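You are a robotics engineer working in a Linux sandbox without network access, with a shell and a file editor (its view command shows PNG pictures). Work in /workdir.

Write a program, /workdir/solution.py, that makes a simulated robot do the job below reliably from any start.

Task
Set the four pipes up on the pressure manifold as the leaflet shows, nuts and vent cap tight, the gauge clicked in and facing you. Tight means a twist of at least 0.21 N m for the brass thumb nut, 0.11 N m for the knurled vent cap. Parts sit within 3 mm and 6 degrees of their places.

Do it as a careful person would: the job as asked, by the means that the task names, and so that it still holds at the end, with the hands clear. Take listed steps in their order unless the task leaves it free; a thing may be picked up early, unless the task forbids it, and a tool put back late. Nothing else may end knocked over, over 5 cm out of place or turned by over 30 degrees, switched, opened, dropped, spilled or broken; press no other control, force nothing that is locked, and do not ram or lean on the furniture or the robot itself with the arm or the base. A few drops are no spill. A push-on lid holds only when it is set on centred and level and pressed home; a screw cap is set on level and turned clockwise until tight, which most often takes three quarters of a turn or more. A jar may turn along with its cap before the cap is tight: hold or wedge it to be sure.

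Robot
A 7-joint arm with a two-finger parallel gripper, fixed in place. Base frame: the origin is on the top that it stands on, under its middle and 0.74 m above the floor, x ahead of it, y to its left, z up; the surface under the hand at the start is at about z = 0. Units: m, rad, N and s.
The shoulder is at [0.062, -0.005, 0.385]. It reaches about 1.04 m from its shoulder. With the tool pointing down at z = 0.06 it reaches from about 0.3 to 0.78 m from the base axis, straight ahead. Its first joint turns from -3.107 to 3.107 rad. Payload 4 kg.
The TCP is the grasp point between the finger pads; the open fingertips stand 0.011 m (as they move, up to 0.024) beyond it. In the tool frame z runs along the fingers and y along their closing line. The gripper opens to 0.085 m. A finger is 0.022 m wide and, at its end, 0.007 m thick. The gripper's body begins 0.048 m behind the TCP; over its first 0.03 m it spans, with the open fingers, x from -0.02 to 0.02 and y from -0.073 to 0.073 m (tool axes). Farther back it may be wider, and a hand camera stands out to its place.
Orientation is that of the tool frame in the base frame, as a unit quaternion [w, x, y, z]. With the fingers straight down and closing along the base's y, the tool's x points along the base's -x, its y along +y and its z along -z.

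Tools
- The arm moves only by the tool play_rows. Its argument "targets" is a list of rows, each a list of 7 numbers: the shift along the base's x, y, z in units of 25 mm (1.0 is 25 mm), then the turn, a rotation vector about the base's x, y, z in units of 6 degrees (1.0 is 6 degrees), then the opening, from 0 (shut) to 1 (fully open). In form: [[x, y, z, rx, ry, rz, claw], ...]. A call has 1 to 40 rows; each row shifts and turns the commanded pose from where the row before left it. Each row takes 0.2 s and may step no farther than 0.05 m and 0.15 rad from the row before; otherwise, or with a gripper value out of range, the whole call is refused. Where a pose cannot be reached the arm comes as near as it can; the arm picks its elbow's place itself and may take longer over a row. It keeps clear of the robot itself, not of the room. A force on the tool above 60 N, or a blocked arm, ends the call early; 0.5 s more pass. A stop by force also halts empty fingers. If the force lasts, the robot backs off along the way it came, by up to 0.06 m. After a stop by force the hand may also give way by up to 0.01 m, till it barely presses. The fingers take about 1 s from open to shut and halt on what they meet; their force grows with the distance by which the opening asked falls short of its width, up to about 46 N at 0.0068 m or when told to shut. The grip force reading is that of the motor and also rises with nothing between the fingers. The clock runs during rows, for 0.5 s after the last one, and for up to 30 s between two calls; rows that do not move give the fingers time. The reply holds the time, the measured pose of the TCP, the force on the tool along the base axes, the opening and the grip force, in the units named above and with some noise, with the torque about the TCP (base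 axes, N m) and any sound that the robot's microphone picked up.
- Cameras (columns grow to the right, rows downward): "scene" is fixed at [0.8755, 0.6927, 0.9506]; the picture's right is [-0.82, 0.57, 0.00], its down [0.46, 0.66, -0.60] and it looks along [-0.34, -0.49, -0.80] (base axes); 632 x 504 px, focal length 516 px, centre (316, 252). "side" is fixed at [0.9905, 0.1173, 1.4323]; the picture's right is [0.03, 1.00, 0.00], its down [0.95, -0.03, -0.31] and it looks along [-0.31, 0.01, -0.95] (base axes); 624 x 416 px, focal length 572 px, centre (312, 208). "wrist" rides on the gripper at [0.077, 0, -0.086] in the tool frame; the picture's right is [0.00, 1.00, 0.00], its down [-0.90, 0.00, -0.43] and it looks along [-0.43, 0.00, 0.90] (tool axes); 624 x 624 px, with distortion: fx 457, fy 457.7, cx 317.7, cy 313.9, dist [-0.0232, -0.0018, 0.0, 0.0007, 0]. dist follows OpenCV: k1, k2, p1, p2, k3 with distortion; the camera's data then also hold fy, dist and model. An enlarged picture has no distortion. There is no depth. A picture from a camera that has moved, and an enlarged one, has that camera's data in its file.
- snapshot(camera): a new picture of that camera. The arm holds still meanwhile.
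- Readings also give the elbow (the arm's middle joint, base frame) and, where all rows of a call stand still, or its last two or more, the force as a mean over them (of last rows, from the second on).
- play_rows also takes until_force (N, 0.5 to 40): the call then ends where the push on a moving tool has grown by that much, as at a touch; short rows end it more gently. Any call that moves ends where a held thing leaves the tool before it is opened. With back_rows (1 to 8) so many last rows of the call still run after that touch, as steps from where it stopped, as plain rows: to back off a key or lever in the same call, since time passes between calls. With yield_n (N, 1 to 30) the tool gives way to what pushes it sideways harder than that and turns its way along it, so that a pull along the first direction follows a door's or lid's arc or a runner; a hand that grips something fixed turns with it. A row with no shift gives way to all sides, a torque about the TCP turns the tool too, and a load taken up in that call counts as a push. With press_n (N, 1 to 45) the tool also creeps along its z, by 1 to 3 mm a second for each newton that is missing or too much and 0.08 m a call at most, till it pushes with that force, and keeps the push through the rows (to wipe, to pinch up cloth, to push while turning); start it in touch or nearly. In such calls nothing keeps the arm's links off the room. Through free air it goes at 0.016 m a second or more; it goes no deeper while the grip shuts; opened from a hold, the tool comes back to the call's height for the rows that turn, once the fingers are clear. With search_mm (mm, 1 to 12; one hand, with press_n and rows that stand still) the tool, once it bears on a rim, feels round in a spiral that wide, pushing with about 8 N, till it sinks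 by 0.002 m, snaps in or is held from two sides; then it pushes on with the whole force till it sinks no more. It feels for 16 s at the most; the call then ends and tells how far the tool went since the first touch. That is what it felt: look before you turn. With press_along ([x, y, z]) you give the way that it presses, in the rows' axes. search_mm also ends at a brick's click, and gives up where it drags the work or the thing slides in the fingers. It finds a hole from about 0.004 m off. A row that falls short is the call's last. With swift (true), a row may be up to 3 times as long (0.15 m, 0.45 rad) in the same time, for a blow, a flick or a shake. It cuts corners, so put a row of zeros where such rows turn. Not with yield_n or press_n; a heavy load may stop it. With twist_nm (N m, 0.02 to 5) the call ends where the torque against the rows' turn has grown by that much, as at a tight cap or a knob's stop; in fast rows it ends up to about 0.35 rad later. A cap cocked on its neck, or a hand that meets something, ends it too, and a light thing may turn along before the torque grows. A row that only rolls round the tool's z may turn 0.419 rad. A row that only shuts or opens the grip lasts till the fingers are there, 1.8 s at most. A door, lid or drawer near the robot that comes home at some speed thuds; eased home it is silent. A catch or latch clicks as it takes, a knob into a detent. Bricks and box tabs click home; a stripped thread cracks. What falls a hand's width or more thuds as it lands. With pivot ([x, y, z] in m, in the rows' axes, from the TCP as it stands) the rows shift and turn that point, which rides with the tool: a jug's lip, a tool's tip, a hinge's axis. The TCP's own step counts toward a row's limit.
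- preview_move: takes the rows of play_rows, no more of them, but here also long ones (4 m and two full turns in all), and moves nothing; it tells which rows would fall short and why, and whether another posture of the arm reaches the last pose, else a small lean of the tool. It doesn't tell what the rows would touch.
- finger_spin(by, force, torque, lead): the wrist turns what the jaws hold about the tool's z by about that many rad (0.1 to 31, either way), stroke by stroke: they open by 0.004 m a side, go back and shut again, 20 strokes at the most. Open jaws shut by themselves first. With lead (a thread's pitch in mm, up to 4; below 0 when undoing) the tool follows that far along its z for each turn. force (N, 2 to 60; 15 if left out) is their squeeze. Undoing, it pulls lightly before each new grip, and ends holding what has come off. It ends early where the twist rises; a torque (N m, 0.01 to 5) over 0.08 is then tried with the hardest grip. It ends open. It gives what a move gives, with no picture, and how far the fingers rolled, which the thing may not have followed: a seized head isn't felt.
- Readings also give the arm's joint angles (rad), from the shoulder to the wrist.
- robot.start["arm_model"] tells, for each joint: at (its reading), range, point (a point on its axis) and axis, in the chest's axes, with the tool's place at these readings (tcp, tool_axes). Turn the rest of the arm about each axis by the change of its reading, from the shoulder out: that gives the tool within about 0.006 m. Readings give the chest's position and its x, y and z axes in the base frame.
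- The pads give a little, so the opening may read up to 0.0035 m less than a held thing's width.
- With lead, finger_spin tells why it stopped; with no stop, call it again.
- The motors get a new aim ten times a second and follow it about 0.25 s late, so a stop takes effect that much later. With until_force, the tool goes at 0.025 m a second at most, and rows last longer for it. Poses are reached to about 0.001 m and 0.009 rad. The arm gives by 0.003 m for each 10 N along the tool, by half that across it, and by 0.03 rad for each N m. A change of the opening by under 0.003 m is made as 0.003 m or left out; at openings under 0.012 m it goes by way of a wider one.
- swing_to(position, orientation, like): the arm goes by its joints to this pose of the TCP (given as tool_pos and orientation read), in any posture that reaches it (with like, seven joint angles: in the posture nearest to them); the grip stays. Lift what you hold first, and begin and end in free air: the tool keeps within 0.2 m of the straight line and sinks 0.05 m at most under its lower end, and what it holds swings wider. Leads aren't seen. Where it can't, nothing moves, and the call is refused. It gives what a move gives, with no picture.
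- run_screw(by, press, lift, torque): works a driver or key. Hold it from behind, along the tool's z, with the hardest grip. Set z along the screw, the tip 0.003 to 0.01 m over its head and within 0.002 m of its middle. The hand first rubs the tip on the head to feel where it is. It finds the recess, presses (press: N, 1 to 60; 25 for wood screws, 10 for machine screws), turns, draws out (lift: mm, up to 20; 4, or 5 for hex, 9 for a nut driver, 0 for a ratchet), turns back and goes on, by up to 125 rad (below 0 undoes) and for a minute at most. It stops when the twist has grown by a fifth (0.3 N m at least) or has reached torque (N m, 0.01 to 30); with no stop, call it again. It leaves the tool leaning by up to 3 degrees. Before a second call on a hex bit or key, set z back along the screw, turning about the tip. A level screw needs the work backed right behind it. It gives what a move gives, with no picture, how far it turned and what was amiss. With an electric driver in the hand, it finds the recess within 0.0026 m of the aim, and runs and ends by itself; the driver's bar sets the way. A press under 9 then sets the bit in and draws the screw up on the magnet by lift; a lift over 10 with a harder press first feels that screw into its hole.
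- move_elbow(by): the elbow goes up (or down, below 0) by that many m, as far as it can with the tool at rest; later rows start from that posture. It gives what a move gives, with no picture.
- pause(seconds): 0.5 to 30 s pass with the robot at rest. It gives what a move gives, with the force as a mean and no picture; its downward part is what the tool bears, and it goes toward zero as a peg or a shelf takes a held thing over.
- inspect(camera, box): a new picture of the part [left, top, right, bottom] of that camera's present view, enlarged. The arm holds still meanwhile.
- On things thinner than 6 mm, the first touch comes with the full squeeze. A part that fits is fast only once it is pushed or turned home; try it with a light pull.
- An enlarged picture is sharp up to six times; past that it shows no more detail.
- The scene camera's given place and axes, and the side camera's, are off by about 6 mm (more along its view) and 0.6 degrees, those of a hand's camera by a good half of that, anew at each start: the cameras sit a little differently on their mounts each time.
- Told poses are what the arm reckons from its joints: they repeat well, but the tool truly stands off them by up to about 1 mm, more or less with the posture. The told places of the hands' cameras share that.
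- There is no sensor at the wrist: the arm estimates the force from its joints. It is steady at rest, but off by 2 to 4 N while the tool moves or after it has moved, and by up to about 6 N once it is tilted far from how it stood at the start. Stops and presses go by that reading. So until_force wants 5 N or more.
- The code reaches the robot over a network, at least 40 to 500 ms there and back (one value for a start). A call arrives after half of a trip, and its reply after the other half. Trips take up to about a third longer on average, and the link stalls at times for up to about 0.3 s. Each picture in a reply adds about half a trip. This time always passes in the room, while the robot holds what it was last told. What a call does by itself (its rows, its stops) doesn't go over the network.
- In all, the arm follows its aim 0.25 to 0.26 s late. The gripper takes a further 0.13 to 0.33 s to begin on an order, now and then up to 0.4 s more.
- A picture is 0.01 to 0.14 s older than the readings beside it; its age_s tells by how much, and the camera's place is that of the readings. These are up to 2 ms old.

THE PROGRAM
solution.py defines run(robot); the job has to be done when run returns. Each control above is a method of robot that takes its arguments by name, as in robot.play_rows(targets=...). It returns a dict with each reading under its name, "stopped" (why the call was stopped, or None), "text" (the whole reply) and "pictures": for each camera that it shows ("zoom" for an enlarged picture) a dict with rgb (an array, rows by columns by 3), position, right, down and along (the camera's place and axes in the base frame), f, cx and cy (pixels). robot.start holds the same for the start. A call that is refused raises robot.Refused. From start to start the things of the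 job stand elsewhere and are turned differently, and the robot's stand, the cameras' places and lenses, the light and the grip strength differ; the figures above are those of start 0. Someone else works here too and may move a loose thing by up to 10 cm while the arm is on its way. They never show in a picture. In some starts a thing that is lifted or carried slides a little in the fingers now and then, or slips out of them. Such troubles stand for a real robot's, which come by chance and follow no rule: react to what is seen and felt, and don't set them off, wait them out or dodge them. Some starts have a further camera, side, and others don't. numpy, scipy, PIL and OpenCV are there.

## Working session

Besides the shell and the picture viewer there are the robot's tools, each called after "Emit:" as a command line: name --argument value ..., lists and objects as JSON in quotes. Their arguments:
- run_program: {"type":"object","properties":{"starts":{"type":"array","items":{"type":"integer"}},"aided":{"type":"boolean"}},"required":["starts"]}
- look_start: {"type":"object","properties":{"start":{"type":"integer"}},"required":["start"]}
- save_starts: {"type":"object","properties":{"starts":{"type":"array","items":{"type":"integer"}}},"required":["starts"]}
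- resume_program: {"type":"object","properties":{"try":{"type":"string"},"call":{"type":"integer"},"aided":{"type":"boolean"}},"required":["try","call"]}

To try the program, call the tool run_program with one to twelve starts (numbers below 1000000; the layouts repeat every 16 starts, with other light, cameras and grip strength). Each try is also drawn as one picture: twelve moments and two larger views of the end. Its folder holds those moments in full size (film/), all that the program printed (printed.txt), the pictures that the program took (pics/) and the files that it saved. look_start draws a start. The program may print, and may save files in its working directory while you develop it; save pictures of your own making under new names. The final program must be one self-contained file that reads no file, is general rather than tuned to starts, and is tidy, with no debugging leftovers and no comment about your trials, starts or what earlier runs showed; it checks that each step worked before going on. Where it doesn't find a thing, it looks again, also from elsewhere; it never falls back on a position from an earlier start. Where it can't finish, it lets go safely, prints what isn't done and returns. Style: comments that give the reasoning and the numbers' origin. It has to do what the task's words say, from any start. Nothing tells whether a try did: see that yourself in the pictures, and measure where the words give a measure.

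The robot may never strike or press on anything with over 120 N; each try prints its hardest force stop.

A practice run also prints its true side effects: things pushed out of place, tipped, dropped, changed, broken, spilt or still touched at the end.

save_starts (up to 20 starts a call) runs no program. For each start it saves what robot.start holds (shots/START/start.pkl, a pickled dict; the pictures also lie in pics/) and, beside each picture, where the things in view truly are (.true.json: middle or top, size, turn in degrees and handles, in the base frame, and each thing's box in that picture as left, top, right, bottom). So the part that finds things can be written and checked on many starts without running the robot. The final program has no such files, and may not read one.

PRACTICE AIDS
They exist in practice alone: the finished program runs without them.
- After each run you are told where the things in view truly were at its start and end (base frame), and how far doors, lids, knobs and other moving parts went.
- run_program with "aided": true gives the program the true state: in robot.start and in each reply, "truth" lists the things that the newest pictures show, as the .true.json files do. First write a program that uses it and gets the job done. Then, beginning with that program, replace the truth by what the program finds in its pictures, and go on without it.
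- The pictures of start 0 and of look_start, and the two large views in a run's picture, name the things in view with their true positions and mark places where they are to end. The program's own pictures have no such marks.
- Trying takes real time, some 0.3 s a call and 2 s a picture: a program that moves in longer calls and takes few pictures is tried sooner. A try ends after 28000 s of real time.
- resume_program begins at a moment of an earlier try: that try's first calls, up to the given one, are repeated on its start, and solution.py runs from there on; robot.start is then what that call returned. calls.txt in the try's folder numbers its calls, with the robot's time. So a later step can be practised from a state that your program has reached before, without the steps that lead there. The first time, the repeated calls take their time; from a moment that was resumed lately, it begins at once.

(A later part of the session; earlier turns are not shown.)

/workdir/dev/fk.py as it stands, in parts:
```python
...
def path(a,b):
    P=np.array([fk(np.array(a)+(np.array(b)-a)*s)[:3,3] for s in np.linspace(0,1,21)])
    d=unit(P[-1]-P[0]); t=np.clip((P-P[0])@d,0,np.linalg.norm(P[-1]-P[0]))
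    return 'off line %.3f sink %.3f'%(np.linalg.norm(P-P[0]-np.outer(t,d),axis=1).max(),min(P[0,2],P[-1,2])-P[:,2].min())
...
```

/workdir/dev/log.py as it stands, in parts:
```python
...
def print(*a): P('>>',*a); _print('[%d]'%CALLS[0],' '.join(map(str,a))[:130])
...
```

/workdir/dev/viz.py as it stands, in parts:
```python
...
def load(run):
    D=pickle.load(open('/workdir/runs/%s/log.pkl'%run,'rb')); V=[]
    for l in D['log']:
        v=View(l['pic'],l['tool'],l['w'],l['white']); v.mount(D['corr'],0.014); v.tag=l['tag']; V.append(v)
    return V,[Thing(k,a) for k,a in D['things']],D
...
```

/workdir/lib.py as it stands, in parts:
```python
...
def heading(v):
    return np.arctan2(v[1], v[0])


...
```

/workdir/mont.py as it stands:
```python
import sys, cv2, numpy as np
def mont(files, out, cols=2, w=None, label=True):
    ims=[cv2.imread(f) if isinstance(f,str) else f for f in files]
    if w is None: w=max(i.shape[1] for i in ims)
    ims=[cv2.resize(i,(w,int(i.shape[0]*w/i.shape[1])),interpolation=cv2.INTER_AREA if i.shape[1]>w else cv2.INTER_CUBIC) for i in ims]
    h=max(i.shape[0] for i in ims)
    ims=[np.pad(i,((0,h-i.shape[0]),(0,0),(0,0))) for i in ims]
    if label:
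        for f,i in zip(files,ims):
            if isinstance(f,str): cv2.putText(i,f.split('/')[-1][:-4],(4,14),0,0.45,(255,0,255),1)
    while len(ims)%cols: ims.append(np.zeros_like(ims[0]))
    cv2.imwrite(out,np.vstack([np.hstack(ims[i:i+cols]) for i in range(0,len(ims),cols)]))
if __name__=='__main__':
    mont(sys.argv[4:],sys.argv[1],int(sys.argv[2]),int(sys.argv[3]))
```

View /workdir/runs/053_start86/film.png

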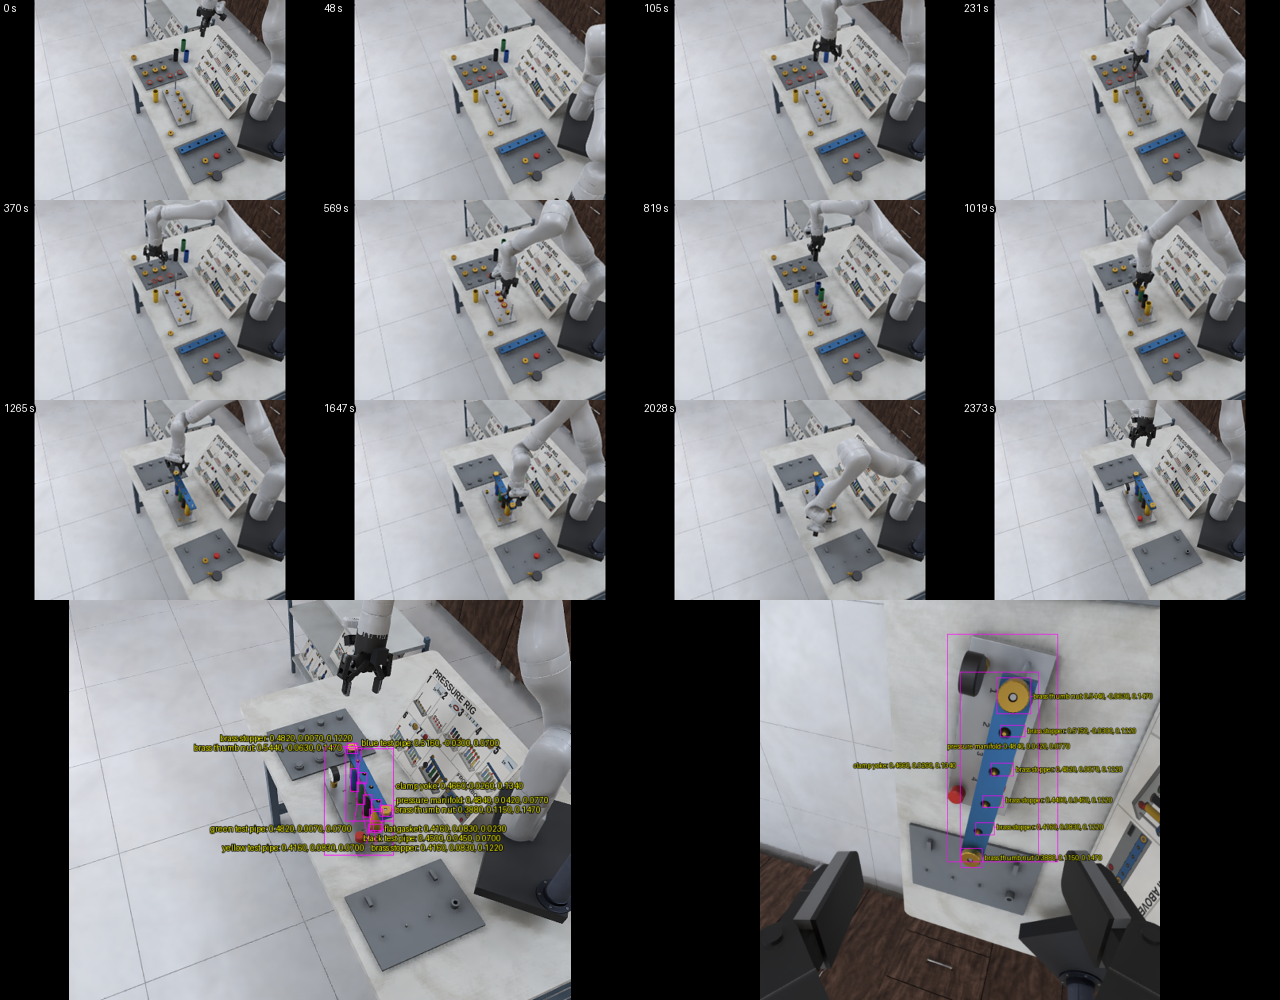

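```bash
cd /workdir; cat src/67_thread.py; python dev/moves.py 053_start81 895 930
```

```text
# ---------------------------------------------------------------------------
# Threads
# ---------------------------------------------------------------------------

# For each kind its pitch, which is the way down in one turn.
THREADS = {"nut": 1.25 * MM, "cap": 1.0 * MM}
# The twists (N m) that end a stroke, round by round. The task asks for 0.21 and 0.11, and the arm's
# estimate is off by up to 0.1 in an upright turn and 0.25 in a leaning one. Weak fingers
# slip before they reach the first figure; the later ones then test what that has left.
TWISTS = (0.35, 0.35, 0.3, 0.27, 0.25, 0.25)
# The turn in one row. A stop comes a row late, so more would strain a thread that is tight.
STROKE_STEP = np.radians(4)


def stroke(part, others, opening):
    """Tool poses that turn a part clockwise, as far as there is room. Under the yoke's end the hand has to lean."""
    terrain, found = Terrain(others, part.centre()), []
    twins = np.array([part.at @ flat_pose(0, 0, 0, -yaw) for yaw in np.arange(0, 2 * np.pi - 1e-6, STROKE_STEP)])
    for grip, cost in zip(*grips_of(part.kind)):
        lean = np.arccos(np.clip(-grip[2, 2], -1, 1))
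        if lean < 0.6:
            tools = twins @ grip
            costs = terrain.strain(tools) + posture(raised(tools, 0.13))[2] + terrain.cramp(raised(tools, -MM), opening)
            for rows in (61, 51, 41, 33, 27, 21, 17, 13, 9):
                worst = ndimage.maximum_filter1d(costs, rows, mode="wrap", origin=-(rows // 2))
                found.append((worst.min() + cost + lean + 25 / rows, np.roll(tools, -worst.argmin(), axis=0)[:rows]))
    cost, tools = min(found, key=lambda each: each[0])
    if not np.isfinite(cost):
        raise Trouble(f"there is no room to turn the {part.kind}")
    return tools
895 play_ro [480.5, -76.1, 168.5] lean 0.01 0.00 roll 1.73 w 38.8 F [1.2, 0.0, 0.0] q  n 3
896 play_ro [482.1, -75.9, 168.6] lean 0.00 0.00 roll 1.73 w 38.8 F [0.2, -0.5, 0.3] q  n 3
897 play_ro [482.5, -76.3, 168.8] lean 0.00 -0.00 roll 1.73 w 29.1 F [0.2, -0.4, -0.5] q  n 1
898 play_ro [482.5, -76.0, 168.7] lean 0.00 -0.00 roll 1.56 w 28.8 F [2.6, 0.2, 0.4] q  0.35 n 40
899 play_ro [482.4, -76.0, 168.6] lean 0.00 -0.00 roll 1.55 w 39.2 F [1.1, 0.7, -0.3] q  n 1
900 play_ro [481.8, -75.5, 167.6] lean 0.00 -0.00 roll 1.72 w 39.2 F [2.0, 1.4, -1.1] q  n 4
901 play_ro [482.4, -75.5, 169.0] lean 0.00 -0.01 roll 1.72 w 29.6 F [4.5, 1.9, -2.8] q  n 1
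902 play_ro [482.3, -75.5, 168.7] lean -0.00 -0.01 roll 1.41 w 29.1 F [2.7, 0.0, -1.0] q  0.35 n 40
903 play_ro [482.2, -75.5, 168.6] lean -0.00 -0.01 roll 1.41 w 38.4 F [1.7, -0.4, -1.0] q  n 1
904 play_ro [481.7, -75.8, 168.2] lean -0.00 0.00 roll 1.72 w 38.4 F [2.1, -1.6, -0.7] q  n 5
905 play_ro [482.7, -75.8, 168.3] lean -0.00 -0.00 roll 1.72 w 30.0 F [2.0, -0.5, -1.0] q  n 1
906 play_ro [482.1, -76.2, 168.4] lean -0.00 -0.00 roll 1.19 w 29.1 F [0.8, -0.9, -0.1] q  0.35 n 40
907 play_ro [482.0, -76.2, 168.3] lean -0.00 -0.00 roll 1.19 w 38.0 F [-1.1, -0.6, -0.8] q  n 1
908 play_ro [482.2, -76.1, 209.0] lean -0.00 -0.00 roll 1.19 w 38.4 F [1.4, -0.3, -2.4] q  n 6
909 preview [482.2, -76.1, 209.0] lean -0.00 -0.00 roll 1.19 w 38.4 F [1.4, -0.3, -2.4] q  n 9
910 play_ro [481.8, -76.8, 208.6] lean -0.00 0.00 roll 1.72 w 38.0 F [1.2, 0.5, -0.8] q  n 8
913 play_ro [481.1, -75.9, 190.8] lean -0.00 0.00 roll 1.72 w 38.0 F [0.1, 0.8, 0.7] q  n 1
914 play_ro [481.7, -75.1, 168.2] lean -0.00 0.00 roll 1.72 w 38.0 F [0.1, 0.0, -0.2] q  12 n 6
915 play_ro [481.8, -75.2, 168.4] lean -0.00 0.00 roll 1.72 w 38.0 F [0.1, -0.1, -0.1] q  n 3
916 play_ro [482.5, -75.4, 168.5] lean 0.00 -0.00 roll 1.72 w 29.1 F [3.5, -0.1, 1.1] q  n 1
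917 play_ro [482.5, -75.6, 168.5] lean 0.00 -0.00 roll 1.58 w 29.1 F [2.7, -0.6, -0.5] q  0.35 n 40
918 play_ro [482.4, -75.6, 168.5] lean 0.00 -0.00 roll 1.59 w 38.4 F [1.4, -0.6, -0.5] q  n 1
919 play_ro [481.7, -76.1, 168.7] lean 0.00 -0.00 roll 1.73 w 38.4 F [0.1, 0.3, -0.8] q  n 4
920 play_ro [482.7, -76.1, 168.6] lean 0.00 -0.01 roll 1.73 w 29.6 F [2.1, 0.4, -0.1] q  n 1
921 play_ro [482.6, -75.3, 168.7] lean 0.00 -0.00 roll 1.54 w 29.1 F [0.6, 0.4, -0.6] q  0.35 n 40
922 play_ro [482.3, -75.3, 168.5] lean 0.00 0.00 roll 1.53 w 38.4 F [-1.1, 0.6, -1.4] q  n 1
923 play_ro [481.5, -75.6, 168.3] lean 0.00 -0.00 roll 1.72 w 38.4 F [1.4, 0.3, 0.1] q  n 4
924 play_ro [482.4, -75.5, 168.4] lean 0.00 -0.00 roll 1.72 w 29.6 F [2.3, 0.7, 0.7] q  n 1
925 play_ro [482.5, -75.2, 168.4] lean 0.00 -0.00 roll 1.54 w 29.1 F [0.9, -0.4, -1.7] q  0.35 n 40
926 play_ro [482.5, -75.2, 168.4] lean 0.00 -0.00 roll 1.54 w 38.4 F [-0.3, 0.0, -2.1] q  n 1
927 play_ro [483.2, -75.1, 208.8] lean 0.00 -0.00 roll 1.54 w 38.0 F [1.0, 0.3, 0.0] q  n 6
928 preview [483.2, -75.1, 208.8] lean 0.00 -0.00 roll 1.54 w 38.0 F [1.0, 0.3, 0.0] q  n 6
929 play_ro [481.4, -75.3, 208.5] lean 0.00 -0.00 roll 1.72 w 38.4 F [0.3, 1.6, -0.6] q  n 5
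```

```bash
cd /workdir; cat > dev/twists.py <<'EOF'
# per run and thread: the strokes' twist limit, how far the hand rolled, and the torque about z before and after
import sys; sys.path[:0]=['/workdir','/workdir/dev']
from viz import *
for run in sys.argv[1:]:
    M=pickle.load(open('/workdir/runs/%s/log.pkl'%run,'rb'))['moves']; out={}
    for a,m in zip(M,M[1:]):
        if 'twist_nm' in m[7]:
            key='cap' if m[2][2,3]<0.1 else 'nut%d'%(m[2][1,3]*20)
            key=next((k for k,v in out.items() if np.linalg.norm(v[0]-m[2][:3,3])<0.04),len(out))
            out.setdefault(key,[m[2][:3,3]]).append(((heading(a[2][:3,1])-heading(m[2][:3,1])+0.5)%(2*np.pi)-0.5,m[7]['twist_nm'],m[5][2]-a[5][2],m[8]))
    print(run[-7:],end=' ')
    for k,v in out.items():
        print('| %.1f turns'%(sum(x[0] for x in v[1:])/2/np.pi),'tw %.2f'%v[-1][1],' '.join('%.2f/%+.2f'%(x[0],x[2]) for x in v[-3:]),end=' ')
    print()
EOF
python dev/twists.py $(ls runs | grep ^053); grep -h "STOP" runs/053_start81/dev.txt | grep -i twist | head -3
```

```text
start81 | 6.4 turns tw 0.35 0.13/-0.05 0.19/+0.02 0.18/-0.01 | 6.0 turns tw 0.35 0.24/+0.00 0.24/-0.31 0.34/-0.08 | 3.1 turns tw 0.35 0.15/+0.15 0.21/-0.11 0.17/-0.09 
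start82 | 6.3 turns tw 0.35 0.08/-0.06 0.07/+0.14 0.07/+0.13 | 5.9 turns tw 0.35 0.37/-0.32 0.16/-0.18 0.20/-0.09 | 3.1 turns tw 0.35 0.15/+0.06 0.15/-0.04 0.14/+0.06 
start83 | 6.3 turns tw 0.35 0.09/+0.09 0.03/+0.21 0.19/+0.10 | 6.2 turns tw 0.35 0.04/-0.23 0.04/-0.24 0.20/-0.21 | 3.1 turns tw 0.35 0.35/-0.09 0.27/-0.18 0.05/+0.05 
start84 | 6.2 turns tw 0.35 0.35/+0.15 0.08/-0.18 0.12/+0.00 | 6.1 turns tw 0.35 0.16/-0.05 0.17/+0.03 0.16/-0.23 | 3.0 turns tw 0.35 0.43/-0.19 0.06/-0.09 0.05/-0.17 
start85 | 6.3 turns tw 0.35 0.08/+0.03 0.16/-0.21 0.27/-0.01 | 5.9 turns tw 0.35 0.25/-0.10 0.05/-0.03 0.17/-0.20 | 3.1 turns tw 0.35 0.30/-0.01 0.03/+0.16 0.29/-0.02 
start86 | 6.2 turns tw 0.35 0.14/+0.00 0.05/+0.15 0.08/-0.13 | 6.1 turns tw 0.35 0.03/-0.01 0.30/-0.21 0.31/-0.16 | 3.1 turns tw 0.35 0.27/-0.08 0.28/-0.20 0.23/-0.10 
start87 | 6.3 turns tw 0.35 0.13/-0.25 0.16/+0.06 0.24/+0.02 | 6.1 turns tw 0.35 0.10/-0.14 0.16/-0.14 0.38/-0.10 | 3.0 turns tw 0.35 0.24/-0.03 0.03/-0.06 0.07/-0.19 
start88 | 6.3 turns tw 0.35 0.13/+0.11 0.14/+0.00 0.20/-0.03 | 6.2 turns tw 0.35 0.20/-0.31 0.23/-0.19 0.18/-0.06 | 3.1 turns tw 0.35 0.07/-0.14 0.20/-0.08 0.22/-0.08 
start89 | 6.3 turns tw 0.35 0.32/-0.14 0.25/-0.22 0.23/-0.07 | 6.1 turns tw 0.35 0.44/-0.11 0.30/+0.01 0.27/-0.17 | 3.0 turns tw 0.35 0.09/-0.18 0.05/+0.05 0.08/-0.30 
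start90 | 6.3 turns tw 0.35 0.02/-0.18 0.04/-0.07 0.07/-0.01 | 6.1 turns tw 0.35 0.15/-0.23 0.16/-0.11 0.34/-0.25 | 3.0 turns tw 0.35 0.08/+0.12 0.10/+0.04 0.11/+0.01 
start92 | 6.3 turns tw 0.35 0.15/+0.15 0.11/+0.08 0.04/+0.19 | 6.0 turns tw 0.35 0.40/-0.34 0.03/+0.10 0.11/-0.16 | 3.1 turns tw 0.35 0.18/-0.30 0.13/-0.23 0.12/-0.16 
start95 | 6.3 turns tw 0.35 0.18/+0.09 0.17/+0.05 0.18/+0.10 | 6.1 turns tw 0.35 0.37/-0.30 0.04/-0.24 0.03/-0.08 | 3.0 turns tw 0.35 0.08/-0.12 0.06/-0.14 0.04/+0.01 
[898 1543s]   STOP row 3: twist F [2.6, 0.2, 0.4]
[902 1550s]   STOP row 6: twist F [2.7, 0.0, -1.0]
[906 1557s]   STOP row 9: twist F [0.8, -0.9, -0.1]
```

```bash
cd /workdir; sed -n '/== gasket on port 1/,/== gasket on port 2/p' runs/053_start87/dev.txt | cut -c1-200; sed -n '/== vent cap/,$p' runs/053_start86/dev.txt | cut -c1-170
```

```text
[180 245s] == gasket on port 1 (real 466 cpu 51 rss 341)
[189 255s] examined gasket [397.2, -186.5, 21.5] tilt 0.2 
[199 282s]   pushed, opening 52.0
[208 290s]   track gasket tray [0.2, -1.2] 0.21 sup 0.61
[208 290s] examined gasket [406.0, -216.8, 16.4] tilt 22.4 
[208 290s]   plan gasket lean 13 gap 7.0 > lean 30 goal
[222 309s]   in hand gasket w 5.7 moved [0.1, 0.2, -0.5] [-0.1, -0.8, -0.1] sup 0.72
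[227 319s]   in hand gasket w 5.7 moved [0.4, -0.0, -0.1] [-0.1, -0.3, -0.1] sup 0.78
[228 319s]   track manifold [0.2, -0.6] -0.03 sup 0.69
[232 334s]   STOP row 3: force F [-0.7, -0.1, 3.0]
[232 334s] >> gasket on port 2: the arm stopped: stopped in row 3: the force on the tool changed by as much as was asked; the commanded pose now lies on the row's line, as far along as the tool got; t
[232 334s] RECOVER held gasket w 5.7 tool [451.0, 17.0, 109.0]
[237 342s]   STOP row 3: force F [-0.8, -1.0, 3.3]
[237 342s] >> gasket on port 2: the arm stopped: stopped in row 3: the force on the tool changed by as much as was asked; the commanded pose now lies on the row's line, as far along as the tool got; t
[237 342s] RECOVER held gasket w 5.7 tool [450.0, 17.0, 109.0]
[243 360s]   in hand gasket w 5.7 moved [-0.3, 0.3, -0.4] [-0.1, 0.1, -0.1] sup 0.72
[257 375s] examined gasket [327.5, 364.4, 1.6] tilt 0.4 
[257 375s]   plan gasket lean 30 gap 7.0 > lean 30 goal
[272 399s]   in hand gasket w 5.1 moved [0.5, 0.8, -0.1] [-0.1, -0.5, -0.0] sup 0.79
[277 409s]   in hand gasket w 5.1 moved [0.4, -0.5, 0.3] [-0.1, -0.1, -0.0] sup 0.79
[278 409s]   track manifold [0.1, 0.1] -0.01 sup 0.66
[287 419s]   hanging [0.2, 9.6] tilt 4.9 
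[292 427s]   track manifold [0.1, 0.3] -0.04 sup 0.74
[298 435s]   hanging [0.3, 1.0] tilt 0.7 
[298 435s] == gasket on port 2 (real 722 cpu 58 rss 341)
[1138 2042s] == vent cap (real 4302 cpu 102 rss 339)
[1147 2055s] examined gauge [182.2, 374.8, 16.6] tilt 98.4 
[1147 2055s]   plan gauge lean 40 gap 7.0 > lean 60 station [147.0, 221.0, 12.0] tilt 0
[1157 2081s]   STOP row 5: the held thing left the tool F [2.3, -1.1, 0.6]
[1157 2081s] >> gauge: the arm stopped: stopped in row 5: the held thing left the tool; the commanded pose is now the measured one; trying again.
[1157 2081s] RECOVER held gauge w 36.9 tool [166.0, 380.0, 58.0]
[1165 2095s]   track manifold [0.1, 0.6] -0.19 sup 0.55
[1165 2095s] reviewed; undone ['gauge']
[1174 2108s] examined gauge [175.1, 370.7, 16.3] tilt 98.8 
[1174 2108s]   plan gauge lean 40 gap 7.0 > lean 60 station [147.0, 221.0, 12.0] tilt 0
[1184 2131s]   in hand gauge w 48.0 moved [-0.2, -0.8, -0.1] [0.3, 0.4, -0.6] sup 0.71
[1187 2133s] >> gauge: the arm doesn't reach; trying again.
[1187 2133s] RECOVER held gauge w 48.0 tool [159.0, 377.0, 57.0]
[1194 2153s]   in hand gauge w 47.7 moved [0.3, -0.3, 0.8] [2.5, -1.4, -4.2] sup 0.81
[1207 2170s] examined gauge [639.1, -236.6, 18.2] tilt 89.9 
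[1207 2170s]   plan gauge lean 45 gap 7.0 > lean 45 station [147.0, 221.0, 12.0] tilt 0
[1221 2200s]   in hand gauge w 48.0 moved [-0.4, -0.1, 1.1] [0.0, 0.5, -0.0] sup 0.90
[1226 2213s]   in hand gauge w 48.0 moved [-0.0, 0.1, -0.3] [-0.2, 0.3, 0.1] sup 0.73
[1232 2220s]   STOP row 5: force F [-1.2, -0.2, 0.3]
[1233 2237s] >> gauge: the gauge met something on its way down; trying again.
[1233 2237s] RECOVER held gauge w 48.0 tool [164.0, 224.0, 78.0]
[1238 2248s]   in hand gauge w 48.0 moved [0.6, -0.6, -3.6] [3.5, 14.4, -3.1] sup 0.61
[1240 2248s]   track yoke tray [8.1, 6.9] -0.06 sup 0.67
[1242 2252s]   STOP row 5: force F [1.4, -2.0, 3.1]
[1243 2264s]   STOP row 3: it sank and bears again, or is held from two sides F [0.7, -1.1, 2.1]
[1245 2267s] >> gauge: the gauge needs a new grip; trying again.
[1245 2267s] RECOVER held None w 62.9 tool [152.0, 244.0, 102.0]
[1253 2280s]   track manifold [0.1, -0.0] 0.01 sup 0.52
[1253 2280s] reviewed; undone ['gauge']
[1261 2290s]   track yoke tray [-4.1, 3.0] -0.85 sup 0.86
[1261 2290s] examined gauge [152.3, 231.2, 47.6] tilt 1.6 
[1261 2290s]   plan gauge lean 15 gap 7.0 > lean 15 goal
[1270 2310s]   in hand gauge w 48.0 moved [-0.2, 0.2, 0.2] [-1.8, -0.1, 0.5] sup 0.81
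[1275 2322s]   in hand gauge w 48.0 moved [-0.0, 0.0, 0.0] [0.0, 0.0, -0.0] sup 0.16
[1276 2322s]   track manifold [-0.4, 0.1] -0.03 sup 0.57
[1278 2328s]   STOP row 10: force F [1.1, -0.4, 3.1]
[1287 2345s]   track manifold [-0.0, -0.0] 0.09 sup 0.55
[1293 2355s]   STOP row 14: force F [0.7, 0.1, 3.0]
[1294 2359s]   SOUND [('heard', 'snap')]
[1296 2361s]   confirm gauge aside 0.4 over 0.1 turned 0.2 sup 0.84 
[1296 2361s] == gauge (real 4655 cpu 134 rss 339)
[1302 2370s]   track manifold [0.4, 0.1] -0.04 sup 0.47
[1302 2370s] reviewed; undone []
[1302 2370s] >> DONE
```

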